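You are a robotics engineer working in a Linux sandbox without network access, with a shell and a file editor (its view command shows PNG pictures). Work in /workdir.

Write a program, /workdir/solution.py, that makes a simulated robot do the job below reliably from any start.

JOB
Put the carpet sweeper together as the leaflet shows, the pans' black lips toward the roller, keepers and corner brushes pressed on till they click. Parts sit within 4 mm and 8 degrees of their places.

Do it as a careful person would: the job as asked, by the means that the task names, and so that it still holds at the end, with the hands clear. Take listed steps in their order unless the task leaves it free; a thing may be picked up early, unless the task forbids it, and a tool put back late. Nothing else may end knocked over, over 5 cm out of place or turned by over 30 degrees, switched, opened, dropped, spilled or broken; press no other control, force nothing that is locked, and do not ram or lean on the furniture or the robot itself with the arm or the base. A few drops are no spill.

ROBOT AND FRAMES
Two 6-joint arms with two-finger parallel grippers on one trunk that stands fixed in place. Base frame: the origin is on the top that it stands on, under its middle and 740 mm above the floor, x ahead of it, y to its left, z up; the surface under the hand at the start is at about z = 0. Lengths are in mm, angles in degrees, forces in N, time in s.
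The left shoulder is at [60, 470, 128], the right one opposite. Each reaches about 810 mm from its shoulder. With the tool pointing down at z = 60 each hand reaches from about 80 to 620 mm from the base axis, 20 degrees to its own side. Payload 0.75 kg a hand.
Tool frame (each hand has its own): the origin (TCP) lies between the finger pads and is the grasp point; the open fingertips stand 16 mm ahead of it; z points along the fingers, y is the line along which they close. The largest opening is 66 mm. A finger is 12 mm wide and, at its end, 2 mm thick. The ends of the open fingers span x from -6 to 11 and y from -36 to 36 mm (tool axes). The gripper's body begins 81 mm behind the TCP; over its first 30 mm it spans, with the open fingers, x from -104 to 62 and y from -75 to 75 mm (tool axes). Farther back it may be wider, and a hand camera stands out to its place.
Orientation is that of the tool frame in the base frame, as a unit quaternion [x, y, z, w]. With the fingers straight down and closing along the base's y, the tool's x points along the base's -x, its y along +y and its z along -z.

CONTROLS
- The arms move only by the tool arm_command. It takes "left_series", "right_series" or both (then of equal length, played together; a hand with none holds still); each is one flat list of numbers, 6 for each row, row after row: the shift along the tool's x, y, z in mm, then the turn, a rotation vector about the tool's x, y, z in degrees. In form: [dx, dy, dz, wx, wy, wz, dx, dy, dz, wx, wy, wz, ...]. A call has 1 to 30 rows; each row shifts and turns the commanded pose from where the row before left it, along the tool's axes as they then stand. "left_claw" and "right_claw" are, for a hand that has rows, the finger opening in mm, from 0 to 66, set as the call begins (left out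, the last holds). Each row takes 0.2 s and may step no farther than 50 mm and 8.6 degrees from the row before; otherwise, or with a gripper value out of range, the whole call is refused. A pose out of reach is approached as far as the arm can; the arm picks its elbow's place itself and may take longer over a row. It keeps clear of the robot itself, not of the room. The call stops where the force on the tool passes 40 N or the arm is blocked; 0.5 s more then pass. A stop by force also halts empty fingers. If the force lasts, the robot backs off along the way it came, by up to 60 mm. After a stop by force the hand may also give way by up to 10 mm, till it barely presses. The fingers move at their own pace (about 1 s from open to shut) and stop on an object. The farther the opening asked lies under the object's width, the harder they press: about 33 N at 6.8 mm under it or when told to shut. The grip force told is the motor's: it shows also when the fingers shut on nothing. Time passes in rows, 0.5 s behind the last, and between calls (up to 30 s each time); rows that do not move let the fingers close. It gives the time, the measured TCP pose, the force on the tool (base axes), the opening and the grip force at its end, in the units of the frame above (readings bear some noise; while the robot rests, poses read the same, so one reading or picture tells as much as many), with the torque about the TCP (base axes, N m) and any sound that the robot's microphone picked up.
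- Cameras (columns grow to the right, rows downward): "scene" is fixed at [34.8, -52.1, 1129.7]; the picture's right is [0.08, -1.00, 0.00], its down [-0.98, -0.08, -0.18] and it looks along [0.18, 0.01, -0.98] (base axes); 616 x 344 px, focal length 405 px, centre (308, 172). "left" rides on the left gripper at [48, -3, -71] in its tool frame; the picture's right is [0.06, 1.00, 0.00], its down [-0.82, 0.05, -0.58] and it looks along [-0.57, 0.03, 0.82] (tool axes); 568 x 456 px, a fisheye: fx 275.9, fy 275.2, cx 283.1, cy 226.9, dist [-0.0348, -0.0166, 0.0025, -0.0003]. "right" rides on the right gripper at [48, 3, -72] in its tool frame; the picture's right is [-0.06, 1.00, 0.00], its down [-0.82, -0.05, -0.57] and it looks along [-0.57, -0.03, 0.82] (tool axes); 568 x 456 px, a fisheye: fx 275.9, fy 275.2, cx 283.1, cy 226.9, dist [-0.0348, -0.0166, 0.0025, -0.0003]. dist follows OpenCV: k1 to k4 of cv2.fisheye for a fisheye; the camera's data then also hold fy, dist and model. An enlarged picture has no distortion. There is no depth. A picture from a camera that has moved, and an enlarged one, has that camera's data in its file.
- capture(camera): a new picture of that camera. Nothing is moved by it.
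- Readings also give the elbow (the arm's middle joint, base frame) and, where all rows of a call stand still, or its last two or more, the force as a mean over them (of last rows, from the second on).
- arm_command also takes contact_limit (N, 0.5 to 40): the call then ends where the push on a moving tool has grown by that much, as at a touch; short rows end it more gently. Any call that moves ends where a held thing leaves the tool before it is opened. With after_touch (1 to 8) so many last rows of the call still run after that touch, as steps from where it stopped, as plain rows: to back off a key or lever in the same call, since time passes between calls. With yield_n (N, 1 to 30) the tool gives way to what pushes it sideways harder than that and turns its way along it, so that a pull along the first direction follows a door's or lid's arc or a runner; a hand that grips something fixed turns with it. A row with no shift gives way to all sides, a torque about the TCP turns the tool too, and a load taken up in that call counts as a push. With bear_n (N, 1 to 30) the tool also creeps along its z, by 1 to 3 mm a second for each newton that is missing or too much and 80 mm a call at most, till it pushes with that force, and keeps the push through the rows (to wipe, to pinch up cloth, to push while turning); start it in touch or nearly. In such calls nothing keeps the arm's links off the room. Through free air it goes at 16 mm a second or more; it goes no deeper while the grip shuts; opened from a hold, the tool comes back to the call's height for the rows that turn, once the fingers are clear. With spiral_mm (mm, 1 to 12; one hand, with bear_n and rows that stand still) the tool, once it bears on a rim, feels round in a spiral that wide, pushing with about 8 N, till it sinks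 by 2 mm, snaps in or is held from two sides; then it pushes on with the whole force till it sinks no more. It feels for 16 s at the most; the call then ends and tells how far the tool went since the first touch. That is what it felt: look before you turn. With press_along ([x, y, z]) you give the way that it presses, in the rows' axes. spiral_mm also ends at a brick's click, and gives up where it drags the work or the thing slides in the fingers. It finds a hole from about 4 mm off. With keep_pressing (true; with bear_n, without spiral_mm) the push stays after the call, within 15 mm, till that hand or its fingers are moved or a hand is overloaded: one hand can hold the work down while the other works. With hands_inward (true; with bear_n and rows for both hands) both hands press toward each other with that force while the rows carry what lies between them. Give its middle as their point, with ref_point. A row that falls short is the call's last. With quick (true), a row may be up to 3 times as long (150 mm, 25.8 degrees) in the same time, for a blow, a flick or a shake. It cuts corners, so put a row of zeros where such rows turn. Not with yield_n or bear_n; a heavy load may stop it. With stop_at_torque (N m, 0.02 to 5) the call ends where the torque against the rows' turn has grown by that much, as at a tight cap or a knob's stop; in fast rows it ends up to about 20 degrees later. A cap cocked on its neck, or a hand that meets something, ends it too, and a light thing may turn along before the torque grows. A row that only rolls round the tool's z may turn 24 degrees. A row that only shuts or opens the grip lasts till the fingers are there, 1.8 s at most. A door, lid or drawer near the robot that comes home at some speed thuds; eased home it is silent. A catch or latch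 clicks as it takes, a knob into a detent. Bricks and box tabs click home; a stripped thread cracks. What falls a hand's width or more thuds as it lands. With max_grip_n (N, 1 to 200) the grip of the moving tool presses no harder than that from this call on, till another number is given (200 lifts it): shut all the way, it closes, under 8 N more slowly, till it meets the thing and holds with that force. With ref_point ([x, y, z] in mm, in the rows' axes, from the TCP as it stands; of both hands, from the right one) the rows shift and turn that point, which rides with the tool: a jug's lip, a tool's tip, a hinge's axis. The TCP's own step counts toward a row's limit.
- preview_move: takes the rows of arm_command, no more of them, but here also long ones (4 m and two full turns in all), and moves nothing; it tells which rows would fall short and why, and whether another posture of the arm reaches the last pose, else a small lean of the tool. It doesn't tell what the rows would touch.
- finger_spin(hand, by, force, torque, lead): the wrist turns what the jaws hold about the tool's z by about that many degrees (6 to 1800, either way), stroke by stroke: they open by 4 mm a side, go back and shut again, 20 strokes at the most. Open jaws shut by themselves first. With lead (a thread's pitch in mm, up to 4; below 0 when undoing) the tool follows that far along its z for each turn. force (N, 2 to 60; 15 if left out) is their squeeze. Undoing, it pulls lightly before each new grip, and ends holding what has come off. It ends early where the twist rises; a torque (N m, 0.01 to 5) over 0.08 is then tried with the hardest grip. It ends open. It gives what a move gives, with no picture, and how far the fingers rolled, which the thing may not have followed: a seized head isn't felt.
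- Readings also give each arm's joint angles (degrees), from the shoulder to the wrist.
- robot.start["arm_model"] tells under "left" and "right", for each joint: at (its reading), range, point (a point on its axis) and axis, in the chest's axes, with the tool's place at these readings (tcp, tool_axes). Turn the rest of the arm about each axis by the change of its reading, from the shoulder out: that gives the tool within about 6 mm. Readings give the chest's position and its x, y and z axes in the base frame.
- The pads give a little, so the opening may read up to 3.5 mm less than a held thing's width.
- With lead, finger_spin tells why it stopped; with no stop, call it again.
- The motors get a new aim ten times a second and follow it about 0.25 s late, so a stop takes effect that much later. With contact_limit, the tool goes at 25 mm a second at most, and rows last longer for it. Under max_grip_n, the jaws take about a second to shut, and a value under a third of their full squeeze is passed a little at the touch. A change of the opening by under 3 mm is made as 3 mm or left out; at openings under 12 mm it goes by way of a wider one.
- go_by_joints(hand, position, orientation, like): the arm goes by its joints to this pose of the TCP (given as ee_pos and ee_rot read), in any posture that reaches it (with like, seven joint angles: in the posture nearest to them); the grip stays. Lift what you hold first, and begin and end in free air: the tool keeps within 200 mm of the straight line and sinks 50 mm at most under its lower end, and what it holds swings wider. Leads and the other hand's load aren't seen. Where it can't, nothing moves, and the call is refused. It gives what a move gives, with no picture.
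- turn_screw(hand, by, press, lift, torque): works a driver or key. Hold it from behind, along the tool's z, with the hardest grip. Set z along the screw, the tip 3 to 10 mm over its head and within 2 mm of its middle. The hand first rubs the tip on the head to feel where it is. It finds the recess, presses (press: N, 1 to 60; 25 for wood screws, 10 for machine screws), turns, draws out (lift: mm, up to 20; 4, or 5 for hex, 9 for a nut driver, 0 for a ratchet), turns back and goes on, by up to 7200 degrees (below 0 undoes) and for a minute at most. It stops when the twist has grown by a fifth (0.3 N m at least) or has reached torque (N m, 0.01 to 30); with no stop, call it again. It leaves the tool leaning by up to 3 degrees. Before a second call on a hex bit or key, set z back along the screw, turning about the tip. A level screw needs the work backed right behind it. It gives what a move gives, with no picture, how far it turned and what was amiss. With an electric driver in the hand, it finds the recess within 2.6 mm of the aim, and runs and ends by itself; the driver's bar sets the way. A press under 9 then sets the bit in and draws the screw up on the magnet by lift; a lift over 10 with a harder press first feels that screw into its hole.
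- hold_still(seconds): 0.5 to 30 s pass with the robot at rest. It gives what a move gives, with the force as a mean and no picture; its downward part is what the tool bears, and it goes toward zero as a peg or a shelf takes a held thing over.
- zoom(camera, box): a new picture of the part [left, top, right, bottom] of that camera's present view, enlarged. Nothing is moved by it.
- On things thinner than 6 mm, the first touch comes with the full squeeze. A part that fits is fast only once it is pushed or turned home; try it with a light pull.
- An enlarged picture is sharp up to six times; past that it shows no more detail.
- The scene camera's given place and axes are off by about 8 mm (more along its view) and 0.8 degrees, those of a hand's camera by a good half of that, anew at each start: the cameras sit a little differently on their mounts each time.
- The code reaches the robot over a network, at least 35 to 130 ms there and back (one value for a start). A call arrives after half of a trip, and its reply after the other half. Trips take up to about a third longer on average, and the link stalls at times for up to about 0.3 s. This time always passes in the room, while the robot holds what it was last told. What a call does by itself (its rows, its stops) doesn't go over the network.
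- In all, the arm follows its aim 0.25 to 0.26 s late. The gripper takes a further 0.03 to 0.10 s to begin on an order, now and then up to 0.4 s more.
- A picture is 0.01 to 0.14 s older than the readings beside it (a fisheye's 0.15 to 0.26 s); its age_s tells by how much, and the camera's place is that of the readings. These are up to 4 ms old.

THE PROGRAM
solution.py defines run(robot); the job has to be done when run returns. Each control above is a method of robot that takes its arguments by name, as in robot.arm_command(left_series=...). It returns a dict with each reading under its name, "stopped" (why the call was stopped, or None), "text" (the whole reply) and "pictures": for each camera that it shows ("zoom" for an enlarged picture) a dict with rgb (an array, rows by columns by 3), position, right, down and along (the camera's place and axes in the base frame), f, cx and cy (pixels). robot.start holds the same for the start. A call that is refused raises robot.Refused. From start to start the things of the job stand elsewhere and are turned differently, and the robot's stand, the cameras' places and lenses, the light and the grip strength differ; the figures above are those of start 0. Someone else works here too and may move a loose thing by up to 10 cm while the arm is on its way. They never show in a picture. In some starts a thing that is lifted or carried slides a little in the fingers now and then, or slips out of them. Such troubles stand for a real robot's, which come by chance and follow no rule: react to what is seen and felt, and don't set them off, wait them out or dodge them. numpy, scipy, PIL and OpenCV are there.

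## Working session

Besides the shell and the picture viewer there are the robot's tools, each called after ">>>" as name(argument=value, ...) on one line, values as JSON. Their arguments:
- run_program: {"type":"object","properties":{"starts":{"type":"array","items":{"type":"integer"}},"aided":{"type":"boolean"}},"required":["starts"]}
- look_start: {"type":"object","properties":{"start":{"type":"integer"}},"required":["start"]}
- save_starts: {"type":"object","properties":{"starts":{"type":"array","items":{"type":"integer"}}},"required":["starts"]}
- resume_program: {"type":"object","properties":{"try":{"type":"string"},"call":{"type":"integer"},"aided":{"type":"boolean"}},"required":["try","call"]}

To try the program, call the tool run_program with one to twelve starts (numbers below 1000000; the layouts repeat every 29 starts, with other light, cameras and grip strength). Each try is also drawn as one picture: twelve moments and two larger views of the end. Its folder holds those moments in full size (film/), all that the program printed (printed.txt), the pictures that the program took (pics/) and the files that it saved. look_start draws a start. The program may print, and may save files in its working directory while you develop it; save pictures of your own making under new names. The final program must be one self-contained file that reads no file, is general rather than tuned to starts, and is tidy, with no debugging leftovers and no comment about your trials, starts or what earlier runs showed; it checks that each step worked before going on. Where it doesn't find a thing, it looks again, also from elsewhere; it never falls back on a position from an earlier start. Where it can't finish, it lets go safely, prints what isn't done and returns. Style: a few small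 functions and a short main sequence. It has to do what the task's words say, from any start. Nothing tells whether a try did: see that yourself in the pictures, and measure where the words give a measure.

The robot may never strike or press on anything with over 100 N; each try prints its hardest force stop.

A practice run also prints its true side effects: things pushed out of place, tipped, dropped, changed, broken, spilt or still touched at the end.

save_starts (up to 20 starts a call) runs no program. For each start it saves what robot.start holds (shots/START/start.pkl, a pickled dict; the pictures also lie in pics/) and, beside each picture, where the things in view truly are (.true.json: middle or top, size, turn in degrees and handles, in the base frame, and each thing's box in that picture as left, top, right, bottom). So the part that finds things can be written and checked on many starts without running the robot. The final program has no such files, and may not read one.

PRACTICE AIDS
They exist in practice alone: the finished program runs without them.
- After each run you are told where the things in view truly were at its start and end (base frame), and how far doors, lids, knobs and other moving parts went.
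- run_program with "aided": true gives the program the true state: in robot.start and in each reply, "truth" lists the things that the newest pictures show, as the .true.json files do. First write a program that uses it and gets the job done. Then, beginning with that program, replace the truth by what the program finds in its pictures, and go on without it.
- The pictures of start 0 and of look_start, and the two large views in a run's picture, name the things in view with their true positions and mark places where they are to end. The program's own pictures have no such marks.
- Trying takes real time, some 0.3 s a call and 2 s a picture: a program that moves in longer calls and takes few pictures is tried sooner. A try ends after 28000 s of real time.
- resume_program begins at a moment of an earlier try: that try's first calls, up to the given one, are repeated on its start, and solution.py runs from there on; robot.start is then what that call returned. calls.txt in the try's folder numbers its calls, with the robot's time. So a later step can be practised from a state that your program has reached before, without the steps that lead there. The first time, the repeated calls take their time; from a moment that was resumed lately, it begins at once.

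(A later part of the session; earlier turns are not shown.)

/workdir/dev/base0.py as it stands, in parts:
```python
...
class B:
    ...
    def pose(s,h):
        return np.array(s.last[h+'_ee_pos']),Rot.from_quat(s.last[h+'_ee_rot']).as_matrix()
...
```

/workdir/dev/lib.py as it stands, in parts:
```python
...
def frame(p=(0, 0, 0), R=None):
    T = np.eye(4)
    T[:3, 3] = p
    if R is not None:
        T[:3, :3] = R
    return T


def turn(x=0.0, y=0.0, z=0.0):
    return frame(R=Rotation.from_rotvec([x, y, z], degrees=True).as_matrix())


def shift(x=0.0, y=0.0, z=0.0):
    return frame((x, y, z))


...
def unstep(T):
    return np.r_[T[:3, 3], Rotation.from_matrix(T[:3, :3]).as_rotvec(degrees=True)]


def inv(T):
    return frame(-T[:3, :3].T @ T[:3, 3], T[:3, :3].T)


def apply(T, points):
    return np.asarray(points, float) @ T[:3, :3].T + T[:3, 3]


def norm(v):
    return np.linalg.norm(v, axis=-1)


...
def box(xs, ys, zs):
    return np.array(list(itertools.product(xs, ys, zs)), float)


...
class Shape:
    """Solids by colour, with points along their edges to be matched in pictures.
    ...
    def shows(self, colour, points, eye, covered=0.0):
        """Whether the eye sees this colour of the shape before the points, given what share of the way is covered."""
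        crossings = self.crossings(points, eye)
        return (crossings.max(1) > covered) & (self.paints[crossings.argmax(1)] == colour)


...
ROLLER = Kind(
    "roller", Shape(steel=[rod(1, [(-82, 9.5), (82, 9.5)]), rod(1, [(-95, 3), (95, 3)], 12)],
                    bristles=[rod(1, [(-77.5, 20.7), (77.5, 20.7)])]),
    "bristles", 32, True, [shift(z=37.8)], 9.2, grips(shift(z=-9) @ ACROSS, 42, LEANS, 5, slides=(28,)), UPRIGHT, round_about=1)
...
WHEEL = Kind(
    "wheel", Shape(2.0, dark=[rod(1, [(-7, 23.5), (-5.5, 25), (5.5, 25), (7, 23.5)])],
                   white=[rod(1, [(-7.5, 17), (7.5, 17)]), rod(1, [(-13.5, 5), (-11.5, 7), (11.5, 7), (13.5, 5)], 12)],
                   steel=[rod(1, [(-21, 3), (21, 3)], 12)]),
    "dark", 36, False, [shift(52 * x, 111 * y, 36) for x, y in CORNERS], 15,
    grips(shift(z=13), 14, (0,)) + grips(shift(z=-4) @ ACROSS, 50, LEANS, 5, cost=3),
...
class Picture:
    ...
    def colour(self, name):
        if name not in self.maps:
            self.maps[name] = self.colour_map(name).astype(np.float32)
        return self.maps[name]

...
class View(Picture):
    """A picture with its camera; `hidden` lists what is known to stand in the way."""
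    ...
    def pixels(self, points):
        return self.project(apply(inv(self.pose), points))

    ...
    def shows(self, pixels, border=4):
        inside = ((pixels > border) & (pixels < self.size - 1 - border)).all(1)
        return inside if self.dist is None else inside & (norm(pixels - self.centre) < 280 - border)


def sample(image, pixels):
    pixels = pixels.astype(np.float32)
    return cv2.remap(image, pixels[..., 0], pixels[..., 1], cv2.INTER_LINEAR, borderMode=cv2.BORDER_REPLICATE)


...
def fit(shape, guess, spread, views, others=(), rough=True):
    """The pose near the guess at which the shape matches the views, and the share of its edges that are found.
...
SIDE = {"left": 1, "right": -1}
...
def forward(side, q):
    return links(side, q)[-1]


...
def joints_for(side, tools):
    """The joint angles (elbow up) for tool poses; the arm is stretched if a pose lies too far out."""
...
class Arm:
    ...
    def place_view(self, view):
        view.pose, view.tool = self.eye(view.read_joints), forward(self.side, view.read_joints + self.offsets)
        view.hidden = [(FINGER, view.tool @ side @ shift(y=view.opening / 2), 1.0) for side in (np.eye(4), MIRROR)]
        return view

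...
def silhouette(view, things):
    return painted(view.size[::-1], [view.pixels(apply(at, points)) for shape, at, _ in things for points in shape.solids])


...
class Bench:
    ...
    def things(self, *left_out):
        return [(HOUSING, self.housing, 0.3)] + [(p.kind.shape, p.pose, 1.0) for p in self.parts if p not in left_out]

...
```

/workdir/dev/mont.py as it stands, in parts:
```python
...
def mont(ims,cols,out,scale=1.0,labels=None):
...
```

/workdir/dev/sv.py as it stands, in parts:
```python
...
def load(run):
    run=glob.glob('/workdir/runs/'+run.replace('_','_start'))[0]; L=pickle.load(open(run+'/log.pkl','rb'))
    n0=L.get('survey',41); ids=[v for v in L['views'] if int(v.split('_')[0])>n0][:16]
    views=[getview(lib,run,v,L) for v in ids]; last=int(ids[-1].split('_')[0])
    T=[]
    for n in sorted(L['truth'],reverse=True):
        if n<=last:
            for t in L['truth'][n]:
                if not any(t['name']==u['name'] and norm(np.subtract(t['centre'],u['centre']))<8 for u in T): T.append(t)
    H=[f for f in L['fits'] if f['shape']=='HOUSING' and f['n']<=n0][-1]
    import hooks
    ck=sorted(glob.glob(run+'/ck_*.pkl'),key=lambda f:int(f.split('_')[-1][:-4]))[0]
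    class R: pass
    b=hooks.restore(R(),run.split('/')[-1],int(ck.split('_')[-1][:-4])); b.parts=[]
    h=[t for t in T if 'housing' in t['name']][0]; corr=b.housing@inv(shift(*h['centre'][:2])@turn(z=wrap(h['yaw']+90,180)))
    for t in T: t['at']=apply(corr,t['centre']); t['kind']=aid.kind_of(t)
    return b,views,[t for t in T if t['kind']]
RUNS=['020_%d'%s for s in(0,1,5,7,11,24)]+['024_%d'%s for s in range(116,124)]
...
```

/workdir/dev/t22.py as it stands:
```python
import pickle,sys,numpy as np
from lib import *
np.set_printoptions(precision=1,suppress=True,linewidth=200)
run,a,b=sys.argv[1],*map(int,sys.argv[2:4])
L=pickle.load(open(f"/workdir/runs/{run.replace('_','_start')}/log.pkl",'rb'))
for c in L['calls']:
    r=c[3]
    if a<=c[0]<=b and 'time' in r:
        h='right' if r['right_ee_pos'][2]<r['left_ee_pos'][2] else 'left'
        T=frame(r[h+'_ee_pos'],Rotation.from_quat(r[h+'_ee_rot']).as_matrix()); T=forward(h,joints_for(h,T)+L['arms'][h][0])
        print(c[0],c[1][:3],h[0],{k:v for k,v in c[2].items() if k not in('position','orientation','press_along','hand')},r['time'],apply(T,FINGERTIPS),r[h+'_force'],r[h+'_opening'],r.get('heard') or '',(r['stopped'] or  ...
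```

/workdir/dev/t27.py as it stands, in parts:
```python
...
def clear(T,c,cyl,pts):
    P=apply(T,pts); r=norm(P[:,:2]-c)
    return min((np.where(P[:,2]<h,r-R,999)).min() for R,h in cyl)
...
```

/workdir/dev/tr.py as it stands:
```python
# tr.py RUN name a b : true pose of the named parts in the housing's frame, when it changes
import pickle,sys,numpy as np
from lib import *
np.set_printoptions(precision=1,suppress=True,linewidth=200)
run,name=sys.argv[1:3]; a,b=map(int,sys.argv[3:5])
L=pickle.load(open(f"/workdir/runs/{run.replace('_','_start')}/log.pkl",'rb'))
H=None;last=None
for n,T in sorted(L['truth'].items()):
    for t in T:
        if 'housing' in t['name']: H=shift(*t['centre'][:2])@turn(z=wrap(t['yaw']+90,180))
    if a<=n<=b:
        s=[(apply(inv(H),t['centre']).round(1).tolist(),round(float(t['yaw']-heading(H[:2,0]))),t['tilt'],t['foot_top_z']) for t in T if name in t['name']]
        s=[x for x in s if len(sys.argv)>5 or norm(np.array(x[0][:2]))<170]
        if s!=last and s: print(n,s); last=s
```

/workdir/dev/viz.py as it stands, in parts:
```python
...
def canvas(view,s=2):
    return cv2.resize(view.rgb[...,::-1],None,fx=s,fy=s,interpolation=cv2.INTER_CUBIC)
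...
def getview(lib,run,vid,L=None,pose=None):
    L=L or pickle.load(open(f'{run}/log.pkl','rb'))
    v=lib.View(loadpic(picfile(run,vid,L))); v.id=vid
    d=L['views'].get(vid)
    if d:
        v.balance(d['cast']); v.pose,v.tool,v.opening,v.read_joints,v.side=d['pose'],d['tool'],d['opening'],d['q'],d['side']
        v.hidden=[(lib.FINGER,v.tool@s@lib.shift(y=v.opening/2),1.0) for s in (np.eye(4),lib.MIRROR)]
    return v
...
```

View /workdir/out/a.png

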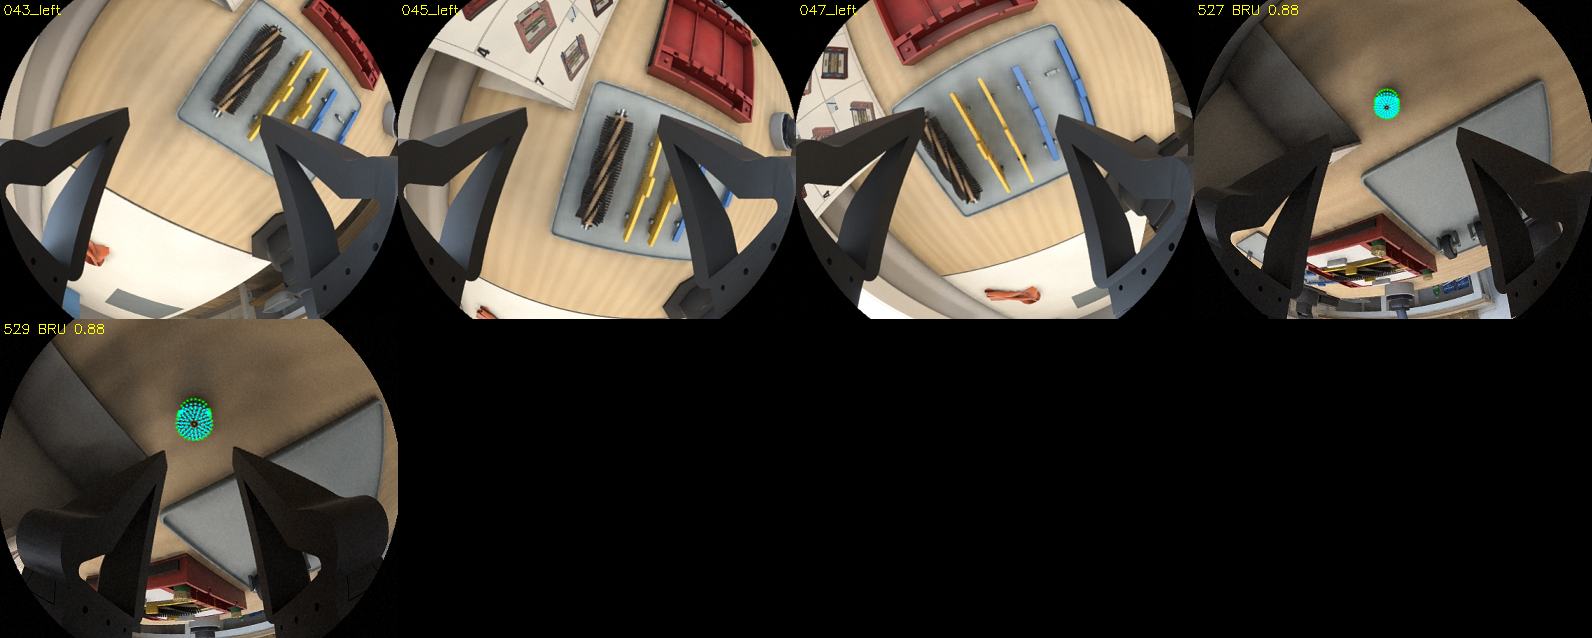

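View /workdir/runs/025_start17/film.png

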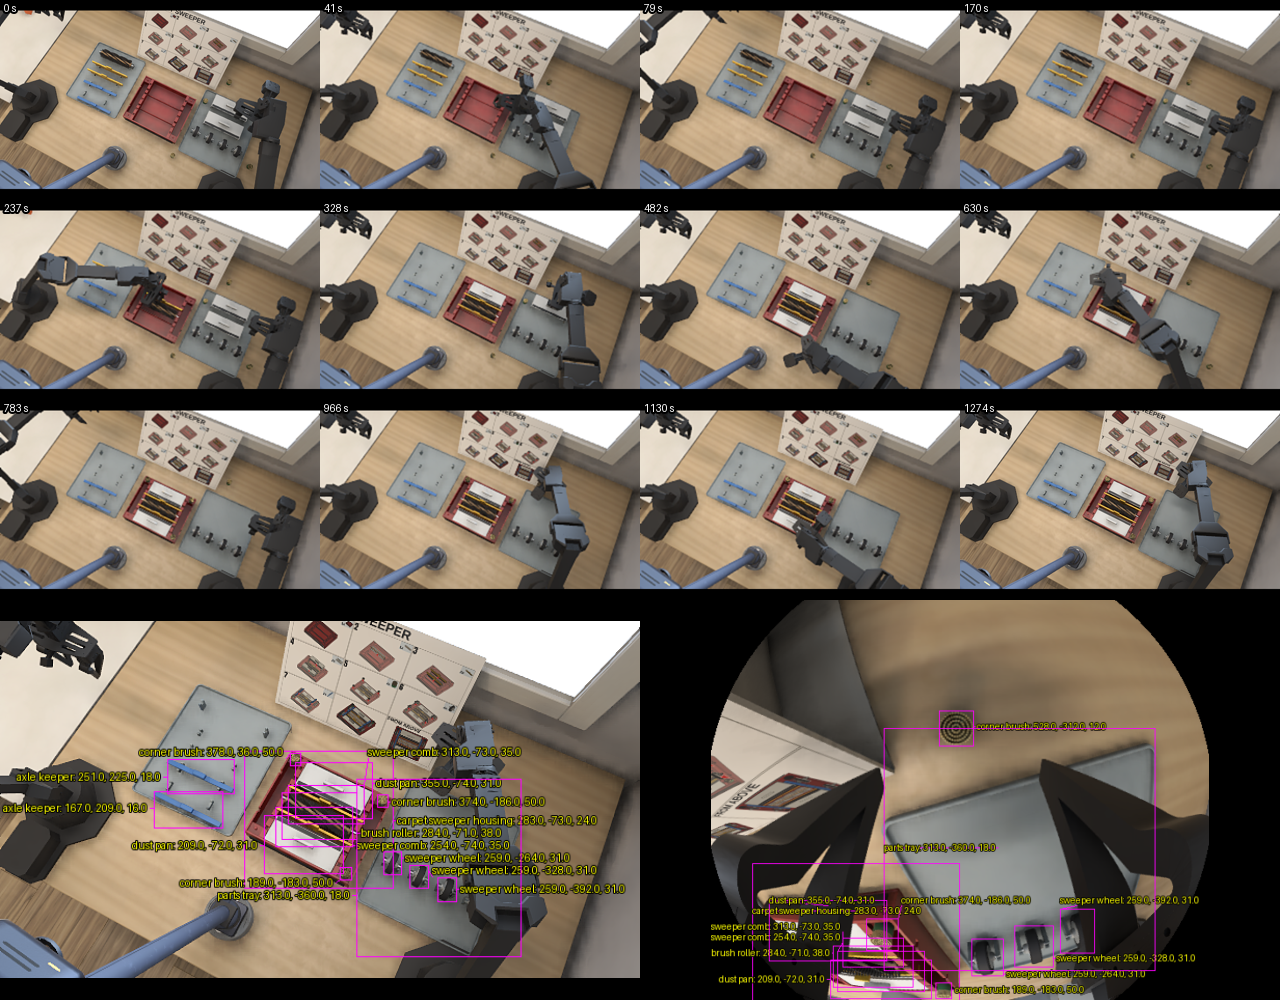

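```bash
cd /workdir/dev; export OMP_NUM_THREADS=1; cat > t38.py <<'E'
from sv import *
r=sys.argv[1]; run=glob.glob('/workdir/runs/'+r.replace('_','_start'))[0]; L=pickle.load(open(run+'/log.pkl','rb'))
ids=[v for v in L['views'] if int(v.split('_')[0])<75]
vs=[getview(lib,run,v,L) for v in ids]
vs=sorted(vs,key=lambda v:-(v.colour('white')>.5).mean())[:12]
mont([canvas(v,.7) for v in vs],4,'/workdir/out/a.png',1,[v.id for v in vs])
E
python t38.py 025_17
```

```text
(no output)
```

View /workdir/out/a.png

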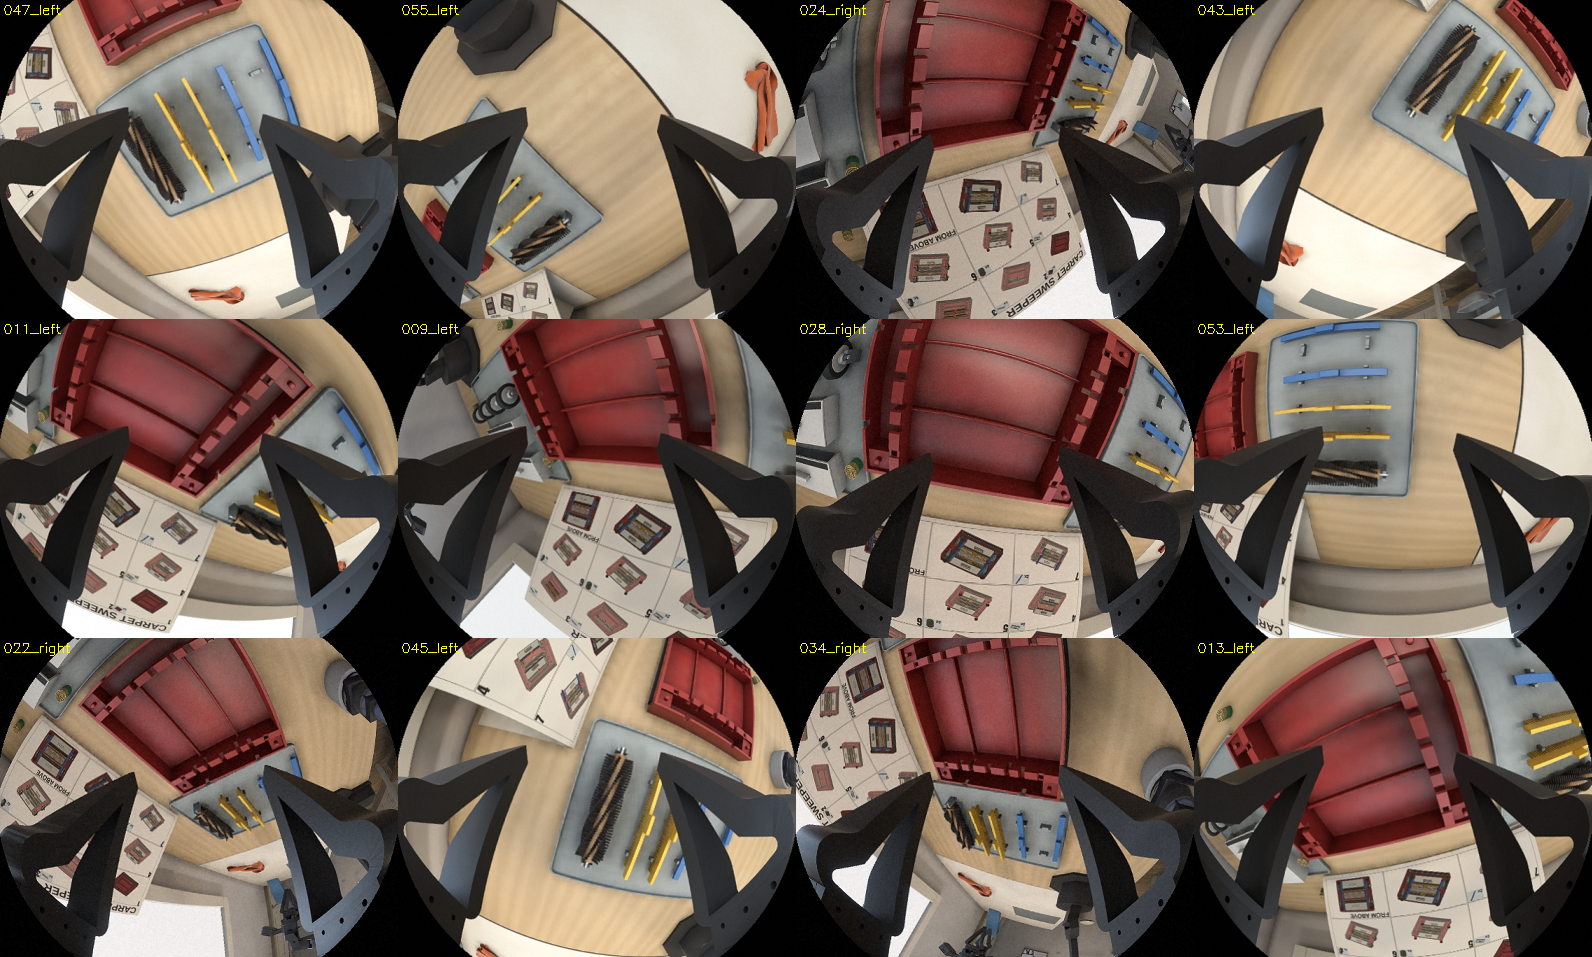

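```bash
cd /workdir/dev; export OMP_NUM_THREADS=1; cat > t39.py <<'E'
from sv import *
from scipy.optimize import minimize
ims=[]
for r in sys.argv[1:]:
    run=glob.glob('/workdir/runs/'+r.replace('_','_start'))[0]; L=pickle.load(open(run+'/log.pkl','rb')); b,_,T=load(r)
    vs=[]
    for v in L['views']:
        if int(v.split('_')[0])<75:
            v=getview(lib,run,v,L); b.arms[v.side].place_view(v); v.clear=cv2.erode(1-silhouette(v,v.hidden),np.ones((25,25))); v.clear[330:,:170]=0; v.clear[330:,400:]=0; v.g=cv2.GaussianBlur(v.light,(0,0),1.5); vs.append(v)
    roller=[t for t in T if t['kind'] is ROLLER][0]['at']; pan=min([t for t in T if t['kind'] is WHEEL],key=lambda t:-t['at'][1])['at']
    x0,y0=pan[0]+216,pan[1]+214
    def rect(p,Y,S,img):
        P=apply(shift(p[0],y0)@turn(z=p[2])@turn(y=p[1]),np.stack([0*Y,Y,S],-1).reshape(-1,3)); out=[]
        for v in vs:
            px=v.pixels(P); m=v.shows(px).reshape(Y.shape); px=px.reshape(*Y.shape,2); m=m&(sample(v.clear,px)>0)
            out.append((sample(img(v),px),m))
        return out
    Y,S=np.meshgrid(np.arange(-180,180,3.),np.arange(20,280,3.))
    def cost(p):
        o=[(a,m) for a,m in rect(p,Y,S,lambda v:v.g) if m.mean()>.15]; s=[]
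        for (a,m),(c,n) in itertools.combinations(o,2):
            if (m&n).sum()>800: s.append(np.corrcoef(a[m&n],c[m&n])[0,1])
        return -np.mean(s)
    p=min(([x0+d,l,0] for d in(-10,0,10) for l in(15,20,25,30,35,40)),key=cost); p=minimize(cost,p,method='Nelder-Mead',options=dict(initial_simplex=np.r_[[p],p+np.diag([4,3,1])],maxfev=90)); print(r,p.x-[x0,0,0],p.fun,x0,y0,b.housing[:2,3])
    Y,S=np.meshgrid(np.arange(260,-260,-1.),np.arange(420,-30,-1.))
    o=rect(p.x,Y,S,lambda v:v.smooth); im=np.nanmedian(np.array([np.where(m[...,None],a,np.nan) for a,m in o]),0); ims.append(np.nan_to_num(im)[...,::-1].astype(np.uint8))
cv2.imwrite('/workdir/out/a.png',np.hstack(ims))
E
python t39.py 025_17 025_13 025_28 2>&1 | grep -v Warn
```

```text
  o=rect(p.x,Y,S,lambda v:v.smooth); im=np.nanmedian(np.array([np.where(m[...,None],a,np.nan) for a,m in o]),0); ims.append(np.nan_to_num(im)[...,::-1].astype(np.uint8))
025_17 [ 5.35 30.34 -0.14] -0.9717048865761507 482.08779448033647 -49.119700313484714 [289.35 -74.03]
025_13 [ 4.64 30.54  1.36] -0.9523315988275608 528.9340060970811 -98.98074126120179 [ 363.87 -112.44]
025_28 [ 8.12 30.01 -0.66] -0.9665153455959395 516.2122521815118 46.80197957013428 [326.7   44.74]
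```

View /workdir/out/a.png

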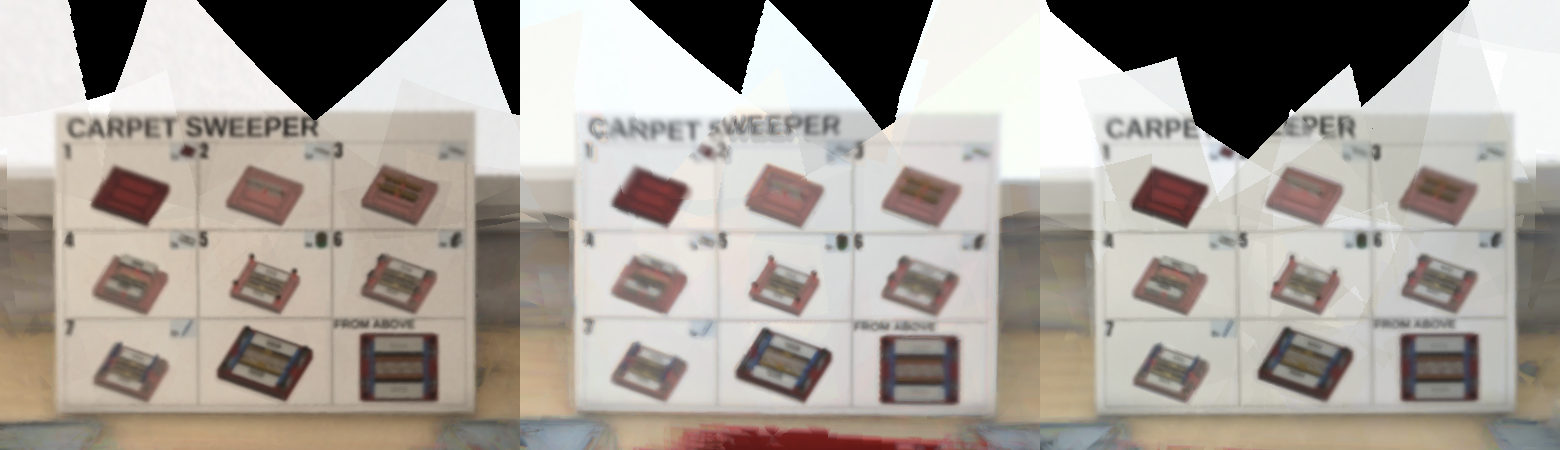

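```bash
cd /workdir/dev; export OMP_NUM_THREADS=1; sed -i "s/^RUNS=.*/RUNS=['020_%d'%s for s in(0,1,5,7,11,24)]+['024_%d'%s for s in range(116,124)]+['025_%d'%s for s in(3,28,2,13,17,20,23,9)]/" sv.py; cat > t40.py <<'E'
from sv import *
CARD=Shape(8.0,white=[apply(turn(y=30),box((0,3),(-210,210),(8,308)))])
for r in RUNS[int(sys.argv[1])::2]:
    b,views,T=load(r)
    w=min([t for t in T if t['kind'] is WHEEL],key=lambda t:-t['at'][1])['at']; true=np.array([w[0]+222,w[1]+209,0])
    g=shift(b.housing[0,3]+200,b.housing[1,3]); out=[]
    for k in (4,8):
      vs=sorted(views,key=lambda v:norm(v.pose[:3,3]-g[:3,3]))[:k]
      for rep in range(2):
        t0=time.time();P,s=fit(CARD,g,[30,30,.5,.2,.2,1.5],vs,b.things()); out.append(f'{(P[:3,3]-true)[:2].round()} {s:.2f}')
    print(r,(g[:3,3]-true)[:2].round(),*out,round(time.time()-t0,1))
E
(python t40.py 0 > /tmp/a.txt & python t40.py 1 > /tmp/b.txt; wait); cat /tmp/a.txt /tmp/b.txt
```

```text
020_0 [14. -4.] [-2.  3.] 1.00 [-2.  3.] 1.00 [-3.  3.] 0.98 [-3.  3.] 0.98 0.2
020_5 [-4. -5.] [-1. -0.] 0.99 [-1. -0.] 0.99 [-1. -0.] 0.95 [-1. -0.] 0.95 0.2
020_11 [ -2. -19.] [1. 2.] 0.97 [1. 2.] 0.97 [2. 1.] 0.86 [2. 1.] 0.86 0.2
024_116 [14. -4.] [-1.  4.] 0.97 [-1.  4.] 0.98 [-2.  4.] 0.95 [-2.  4.] 0.95 0.2
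024_118 [2. 7.] [-0.  1.] 0.74 [-0.  1.] 0.74 [0. 0.] 0.88 [0. 0.] 0.88 0.2
024_120 [13. 15.] [ 3. -3.] 0.85 [ 3. -3.] 0.85 [ 1. -3.] 0.72 [ 1. -3.] 0.71 0.2
024_122 [-13.   9.] [ 3. -1.] 0.98 [ 3. -1.] 0.98 [ 3. -1.] 0.96 [ 3. -1.] 0.96 0.3
025_3 [-2.  1.] [2. 0.] 0.95 [2. 0.] 0.95 [2. 1.] 0.90 [2. 1.] 0.89 0.2
025_2 [1. 7.] [2. 2.] 1.00 [2. 2.] 1.00 [1. 2.] 1.00 [1. 2.] 1.00 0.2
025_17 [  1. -20.] [2. 1.] 0.88 [2. 1.] 0.88 [2. 1.] 0.89 [2. 1.] 0.89 0.2
025_23 [20.  0.] [-1.  2.] 0.96 [-1.  2.] 0.96 [-0.  1.] 0.95 [-0.  1.] 0.95 0.2
020_1 [11. 20.] [3. 2.] 0.99 [3. 2.] 0.99 [3. 2.] 0.98 [3. 2.] 0.98 0.2
020_7 [  8. -14.] [ 2. -0.] 0.97 [ 2. -0.] 0.97 [ 2. -0.] 0.96 [ 2. -0.] 0.97 0.2
020_24 [ 14. -18.] [24. -9.] 0.90 [24. -9.] 0.90 [24. -9.] 0.69 [24. -9.] 0.70 0.3
024_117 [11. 20.] [2. 1.] 0.92 [2. 1.] 0.90 [3. 0.] 0.95 [3. 0.] 0.95 0.2
024_119 [-1.  1.] [ 3. -0.] 0.94 [ 3. -0.] 0.94 [ 3. -1.] 0.95 [ 3. -1.] 0.95 0.2
024_121 [-4. -6.] [-0. -1.] 0.94 [-0. -1.] 0.94 [-1. -1.] 0.95 [-1. -1.] 0.95 0.2
024_123 [  8. -14.] [ 3. -0.] 0.84 [ 3. -0.] 0.84 [ 3. -0.] 0.84 [ 3. -0.] 0.84 0.2
025_28 [4. 3.] [ 1. -0.] 0.97 [ 1. -0.] 0.97 [ 2. -0.] 0.98 [ 2. -0.] 0.98 0.2
025_13 [29. -8.] [-4. -2.] 0.70 [-4. -2.] 0.69 [-5. -1.] 0.62 [-5. -1.] 0.61 0.2
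025_20 [33. -8.] [ 4. -3.] 0.94 [ 4. -3.] 0.95 [ 4. -3.] 0.96 [ 4. -3.] 0.95 0.2
025_9 [ 8. -0.] [ 1. -2.] 0.90 [ 1. -2.] 0.89 [-1. -1.] 0.77 [-1. -1.] 0.77 0.2
```

```bash
cd /workdir/dev; export OMP_NUM_THREADS=1; python tr.py 025_17 pan 170 190 all | cut -c1-170; python tr.py 025_2 pan 190 210 all| cut -c1-170; sed -n '52,135p' ../runs/025_start9/out.txt | cut -c1-100
```

```text
170 [([147.0, -282.5, 30.0], -89, 0, [4.0, 56.0]), ([71.0, -0.8, 74.0], -90, 0, [47.0, 100.0])]
171 [([147.0, -282.5, 30.0], -89, 0, [4.0, 56.0]), ([72.0, 0.3, 31.0], -90, 0, [5.0, 57.0])]
175 [([147.0, -282.5, 30.0], -89, 0, [4.0, 56.0]), ([71.0, 0.2, 31.0], -90, 0, [5.0, 57.0])]
180 [([112.9, -281.1, 30.0], -89, 0, [4.0, 57.0]), ([71.0, 0.2, 31.0], -90, 0, [5.0, 57.0])]
181 [([87.9, -280.5, 30.0], -90, 0, [4.0, 56.0]), ([71.0, 0.2, 31.0], -90, 0, [5.0, 57.0])]
182 [([66.9, -278.9, 30.0], -91, 0, [4.0, 56.0]), ([71.0, 0.2, 31.0], -90, 0, [5.0, 57.0])]
190 [([150.0, -340.4, 30.0], -90, 0, [4.0, 56.0]), ([-292.4, -268.1, 26.0], 108, 0, [0.0, 52.0])]
199 [([150.0, -340.4, 30.0], -90, 0, [4.0, 56.0]), ([-242.5, -260.3, 26.0], 107, 0, [0.0, 52.0])]
200 [([150.0, -340.4, 30.0], -90, 0, [4.0, 56.0]), ([-238.5, -259.2, 26.0], 107, 0, [0.0, 52.0])]
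201 [([150.0, -340.4, 30.0], -90, 0, [4.0, 56.0]), ([-228.5, -258.0, 26.0], 106, 0, [0.0, 52.0])]
  held 0.99 [-0.6 -0.1  0.3 -0.3 -0.2  0.6] 3.8
  housing 0.91 [ 1.1 -0.3  0.2 -0.1  0.   0. ]
  held 0.99 [-0.  -0.1  0.1  0.1  0.2  0.1] 3.8
  housing 0.99 [ 0.1  0.3  0.2  0.1 -0.1 -0.1]
  hover [-0.3  0.7 19.6  0.5 -0.1  0. ]
  touch [0.4, -1.8, 2.2]
  down [-1.3  3.  12.6  1.3  0.4 -0.1] [0.4, -1.8, 2.2]
  held 0.99 [-0.1  0.  -0.  -0.2  0.2 -0.2] 3.8
  housing 0.99 [-0.4 -0.4 -0.1  0.   0.  -0. ]
  seat [ 1.2  2.8 12.6  1.   0.6 -0.2]
  held 0.99 [-0.  -0.1  0.  -0.   0.1  0. ] 3.8
  housing 0.99 [ 0.4 -0.   0.2 -0.2 -0.1  0.1]
  hover [ 0.6  1.2 19.4  0.7 -0.6  0.1]
  touch [-1.0, 1.0, 5.4]
  down [ 0.5  3.  15.9  1.2 -0.3  0.1] [-1.0, 1.0, 5.4]
  held 0.99 [ 0.1 -0.3 -0.4 -0.8 -0.1  0.1] 3.8
  housing 0.96 [ 0.1 -0.  -0.3  0.1  0.  -0.1]
  seat [ 2.9  2.1 15.6  0.2 -0.3  0.4]
  held 0.99 [-0.   0.1 -0.2 -0.4 -0.1  0.1] 3.8
  housing 0.98 [-0.2  0.1  0.3 -0.  -0.   0. ]
  hover [ 1.7  2.  20.4 -1.9  2.   0.2]
  touch [-0.1, 0.8, 5.3]
  down [ 2.3  2.  15.7 -2.1  2.2  0.5] [-0.1, 0.8, 5.3]
  held 0.98 [ 0.  -0.2 -0.1  0.4  0.   0. ] 3.8
  housing 0.98 [-0.1 -0.5  0.  -0.   0.1 -0. ]
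  seat [ 4.2  1.4 15.7 -1.7  2.3  0.6]
  held 0.98 [-0.   0.3  0.4  0.6  0.  -0.2] 3.8
  housing 0.98 [ 0.1  0.5  0.1 -0.  -0.  -0.1]
  hover [-1.3 -0.6 20.  -0.2  1.4 -0. ]
  touch [-1.3, 1.4, 6.0]
  down [-1.5 -3.8  6.1 -1.2  1.5  0.2] [-1.3, 1.4, 6.0]
  held 0.96 [ 0.   0.3  0.3 -0.9 -0.  -0. ] 3.8
  housing 0.99 [-0.  -0.4 -0.1  0.   0.1  0.2]
  seat [ 0.6 -3.9  6.5 -2.3  1.4  0.2]
  held 0.96 [ 0.  -0.2  0.2 -0.6 -0.  -0. ] 3.8
  housing 0.99 [ 0.   0.7  1.   0.   0.  -0. ]
  hover [-0.7  0.2 18.7  0.4 -1.5 -0.1]
  touch [-0.2, 0.9, 6.2]
  down [-1.4 -2.2  5.6 -0.4 -1.7  0. ] [-0.2, 0.9, 6.2]
  held 0.93 [-0.  -0.1  0.2 -0.6  0.1 -0. ] 3.8
  housing 0.99 [ 0.3 -0.6 -1.2 -0.1 -0.  -0. ]
  seat [ 0.5 -2.4  6.7 -1.1 -1.6  0.2]
  held 0.94 [ 0.  -0.3  0.2 -0.6 -0.   0.1] 3.8
  housing 0.99 [-0.1  0.4  0.3  0.  -0.1  0.1]
  hover [-1.  -2.3 20.   0.2 -1.3 -0.2]
  touch [-1.0, 0.9, 6.3]
  down [-1.4 -4.5  6.9 -0.3 -1.3 -0.1] [-1.0, 0.9, 6.3]
  held 0.94 [-0.  -0.2  0.2 -0.7  0.   0.2] 3.8
  housing 0.99 [-0.1 -0.5  0.  -0.   0.2 -0. ]
  seat [ 0.5 -5.1  7.1 -1.1 -1.4  0.1]
  held 0.94 [ 0.  -0.3  0.2 -0.7 -0.1 -0.1] 3.8
  housing 0.99 [ 0.2  0.1 -0.1  0.  -0.2  0. ]
  hover [-1.  -2.6 19.4  2.3 -4.6 -0.3]
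  down [-1.1 -6.4  4.4  1.5 -4.9 -0.1] [-0.6, 0.5, 3.8]
  held 0.81 [ 0.  -0.5  0.2 -0.9  0.  -0.5] 3.8
  housing 0.95 [ 0.2 -0.1 -0.   0.   0.3 -0. ]
  seat [ 0.5 -7.5  4.9  0.7 -5.2 -0.5]
  housing 0.91 [ 0.1 -0.2  0.2 -0.  -0.1  0. ]
  part 0.92 0.84 [ 2.1  0.3  1.1 -1.   4.5  0.1]
  left comb 0 [ 2.4 -7.   5.9 -0.2 -0.6 -0.4]
  housing 0.84 [-0.2  2.4 -0.8  0.2  0.2 -0.2]
  housing 0.89 [-1.  -1.7 -0.1 -0.2 -0.2  0.3]
  part 0.95 0.86 [-1.1 -2.4 -2.  -7.7 -0.5 -0.6]
  left comb 0 [  2.5 -10.1   4.9  -8.   -1.1  -1.1]
comb: the comb does not lie well in its place; trying again
comb 0 208
 plan right 7 cost 0.5 2.1 0.0 to [358.  -5.  35.  -0.  -0.  -0.]
  part 0.99 0.86 [-1.  -1.2  0.1 -0.   0.5 -0.2]
  part 0.99 0.88 [ 0.2 -0.1 -0.6 -0.   0.2 -0. ]
  part 0.99 0.9 [ 0.8 -0.1  0.2 -0.1  0.1 -0. ]
  grip 3.8 33.0 [ 0.   0.1  0.3 -0.6 -0.2 -0.2]
  held 0.99 [ 0.1 -0.6  0.2  0.   0.1 -0.4] 3.8
  housing 0.92 [-0.3  0.9 -0.3  0.  -0.3 -0.2]
  held 0.99 [ 0.  -0.1  0.2  0.   0.  -0.3] 3.8
  housing 0.95 [-0.7 -0.2  0.4  0.  -0.  -0.1]
  hover [ 0.2 -0.2 20.5  0.   0.  -0.2]
  down [ 1.6 -0.2 -0.8  0.1 -0.3 -0.4] [0.2, -0.7, 3.9]
  held 0.99 [-0.   0.   0.2  0.1  0.1  0.4] 3.8
  housing 0.83 [ 0.7  0.3  0.  -0.  -0.1  0. ]
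  seat [-0.3  0.4 -1.   0.3 -0.3 -0.1]
  housing 0.9 [-0.5 -0.6 -0.3 -0.   0.1  0. ]
  part 1.0 0.86 [-0.3  0.2  0.2 -0.3  0.6  0. ]
  left comb 0 [-0.2  1.2 -0.4  0.1  0.3 -0. ]
comb 1 232
```

```bash
cd /workdir/dev; export OMP_NUM_THREADS=1; cat > t41.py <<'E'
import pickle,sys,numpy as np
from lib import *
np.set_printoptions(precision=2,suppress=True,linewidth=200)
run,a,b=sys.argv[1],*map(int,sys.argv[2:4])
L=pickle.load(open(f"/workdir/runs/{run.replace('_','_start')}/log.pkl",'rb')); C={c[0]:c for c in L['calls']}
for vid,v in L['views'].items():
    n=int(vid.split('_')[0]); h=v['side']
    if a<=n<=b:
        o=[]
        for r in (C[n-1][3],C[n][3]):
            if h+'_ee_pos' in r:
                T=frame(r[h+'_ee_pos'],Rotation.from_quat(r[h+'_ee_rot']).as_matrix()); T=forward(h,joints_for(h,T)+L['arms'][h][0]); o.append(unstep(inv(T)@v['tool']))
        print(vid,C[n-1][1],*o,list(C[n][3])[:6] if n==a else '')
E
python t41.py 025_9 104 150; python t22.py 025_9 108 130
```

```text
104_left arm_command [ 0.98 -1.93 -0.01  0.07  0.05 -0.15] ['stopped', 'text', 'taken']
106_left arm_command [ 0.43 -1.76 -0.08 -0.03  0.04 -0.17] 
110_left arm_command [ 0.62 -2.   -0.08  0.08  0.11 -0.12] 
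112_left arm_command [ 0.63 -1.99 -0.07 -0.09  0.13 -0.12] 
123_left go_by_joints [ 0.6  -2.12  0.16 -0.    0.12 -0.09] 
125_left arm_command [ 0.41 -1.87  0.12  0.08  0.13 -0.13] 
136_left go_by_joints [ 0.68 -2.45  0.46 -0.08  0.13 -0.11] 
138_left arm_command [ 0.57 -1.96  0.19  0.03  0.14 -0.03] 
149_left go_by_joints [ 0.89 -1.93  0.14 -0.08  0.03 -0.09] 
108 arm l {} 213.4 [348.9 302.4  88.5] [0.3, -0.2, -2.7] 3.8  
109 arm l {} 216.4 [356.9  -6.2 109.8] [-0.2, -0.7, 0.6] 3.8  
111 arm l {} 218.9 [357.9  -4.7  67.7] [-1.3, 1.6, -0.8] 3.8  
113 arm l {} 220.4 [358.5  -6.3  67. ] [2.4, -4.0, 0.6] 3.8  
114 arm l {} 221.8 [358.5  -4.8  67.1] [-0.7, 0.2, -0.5] 3.8  
115 arm l {} 223.2 [360.   -4.1  67.2] [-0.9, 1.0, -1.9] 3.8  
116 arm l {} 224.5 [359.2  -4.3  67.8] [-0.1, 1.6, -0.7] 3.8  
117 arm l {} 225.9 [359.2  -4.3  67.9] [0.4, 0.0, -0.9] 3.8  
118 arm l {} 227.3 [359.3  -4.3  68. ] [0.4, -0.9, -0.1] 3.8  
119 arm l {} 228.7 [359.   -4.2  68.6] [-1.3, 1.3, -0.5] 3.8  
120 arm l {} 230.0 [359.1  -4.3  68.8] [0.8, 0.7, -0.1] 3.8  
121 arm l {'contact_limit': 10} 232.0 [359.3  -2.5  65.8] [-2.5, 2.9, -1.2] 3.8  stopped in row 6 (le
122 go_ l {} 232.8 [358.3  -2.2  61.7] [0.4, -1.8, 2.2] 3.8  
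124 arm l {} 234.4 [358.4  -6.1  70. ] [0.4, -0.4, -0.8] 3.8  
126 arm l {} 236.0 [359.   -6.3  69.6] [-1.1, 1.3, -0.8] 3.8  
127 arm l {} 237.4 [358.9  -6.2  69.7] [-2.1, 1.2, -0.6] 3.8  
128 arm l {} 238.7 [358.8  -5.7  69.7] [-1.4, 2.1, -0.8] 3.8  
129 arm l {} 240.1 [358.8  -5.7  69.8] [-0.7, 0.6, -0.1] 3.8  
130 arm l {} 241.5 [357.6  -5.   65.4] [-1.1, 2.4, -2.0] 3.8  
```

```bash
cd /workdir/dev; export OMP_NUM_THREADS=1; cat > t42.py <<'E'
import pickle,sys,glob,numpy as np
from lib import *
np.set_printoptions(precision=2,suppress=True,linewidth=200)
for run in sorted(glob.glob('/workdir/runs/025*/log.pkl')):
  L=pickle.load(open(run,'rb')); C={c[0]:c for c in L['calls']}; out=[]
  for h in SIDE:
    o=[]
    for vid,v in L['views'].items():
        n=int(vid.split('_')[0]); r=C[n-1][3]
        if v['side']==h and h+'_ee_pos' in r and n<500:
            T=frame(r[h+'_ee_pos'],Rotation.from_quat(r[h+'_ee_rot']).as_matrix()); T=forward(h,joints_for(h,T)+L['arms'][h][0]); o.append(unstep(inv(T)@v['tool']))
    o=np.array(o); out+=[np.median(o,0),np.percentile(norm(o[:,:3]-np.median(o,0)[:3]),[50,90]),L['arms'][h][2][:3,3]]
  print(run.split('/')[-2],*out)
import json
for s in range(0,40,5):
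    S=pickle.load(open(f'/workdir/shots/{s}/start.pkl','rb')); o=[]
    for h in SIDE:
        T=frame(S[h+'_ee_pos'],Rotation.from_quat(S[h+'_ee_rot']).as_matrix()); o.append((inv(T)@View(S['pictures'][h]).pose)[:3,3])
    print(s,*o,S['left_ee_rot'],S['pictures']['left']['position'])
E
python t42.py
```

```text
025_start13 [-1.38 -0.75 -0.12  0.03 -0.12 -0.01] [2.16 9.51] [ 48.74  -2.96 -71.55] [-0.54  0.94 -0.18  0.03 -0.05 -0.01] [1.19 1.71] [ 47.73   1.71 -70.66]
025_start17 [-0.03 -0.4  -0.3  -0.01 -0.08  0.03] [1.31 3.79] [ 47.73  -2.14 -71.46] [-1.34 -0.08 -0.13 -0.07 -0.    0.04] [1.14 1.68] [ 48.68   2.67 -70.75]
025_start2 [-0.39  0.01  0.25  0.11  0.03  0.05] [1.42 5.22] [ 48.4   -3.64 -71.63] [0.51 0.44 0.07 0.12 0.05 0.02] [1.25 1.7 ] [ 46.84   1.83 -70.78]
025_start20 [-0.26 -0.41 -0.03  0.    0.01  0.  ] [ 0.99 12.18] [ 47.93  -2.24 -71.56] [-1.08  0.87  0.03 -0.02  0.01  0.  ] [0.98 1.35] [ 48.39   2.24 -70.96]
025_start23 [-0.62  0.62  0.32 -0.06  0.09  0.1 ] [0.92 3.75] [ 48.38  -3.14 -71.7 ] [-0.13  1.01 -0.24 -0.04  0.05  0.02] [0.82 1.28] [ 47.23   2.02 -70.77]
025_start28 [-0.5   1.22  0.19 -0.02  0.03  0.04] [1.14 5.28] [ 48.38  -3.35 -71.61] [-0.06  1.27 -0.26  0.01  0.1  -0.05] [0.98 1.63] [ 47.46   2.07 -70.58]
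025_start3 [-0.57  1.27 -0.31  0.01 -0.02  0.02] [1.24 1.68] [ 47.73  -4.2  -71.26] [ 0.63  0.24 -0.04  0.03 -0.1  -0.07] [1.1  3.08] [ 46.38   2.56 -70.99]
025_start9 [ 0.6  -1.84  0.14  0.    0.09 -0.1 ] [0.67 2.56] [ 46.54  -1.94 -71.69] [ 0.25 -1.19  0.21 -0.06  0.02 -0.07] [ 0.85 12.42] [ 47.88   3.98 -70.78]
0 [ 48.19  -3.76 -71.25] [ 47.04   2.16 -70.97] [0.0, 1.0, 0.001, -0.009] [347.6 465.4 274.6]
5 [ 47.39  -4.15 -71.42] [ 46.28   2.47 -70.59] [0.003, 1.0, 0.01, -0.005] [241.1   3.9 289.1]
10 [ 47.3   -2.2  -71.56] [ 48.01   3.13 -71.26] [0.0, 1.0, 0.0, -0.009] [348.6 466.3 274.3]
15 [ 48.05  -3.91 -71.65] [ 46.79   2.17 -70.67] [-0.001, 1.0, 0.0, -0.01] [349.7 467.9 364.1]
20 [ 47.93  -2.24 -71.56] [ 48.39   2.24 -70.96] [0.002, 1.0, 0.001, -0.01] [347.7 466.5 274.3]
25 [ 47.04  -3.4  -71.53] [ 46.87   3.08 -71.12] [0.003, 1.0, 0.011, -0.006] [234.7  61.2 334.3]
30 [ 47.78  -3.9  -71.72] [ 46.63   2.48 -70.59] [0.004, 1.0, 0.011, -0.005] [240.3  -9.6 288.5]
35 [ 47.5   -3.98 -71.58] [ 46.43   2.67 -70.68] [0.003, 1.0, 0.007, -0.003] [240.3 -11.5 289.6]
```

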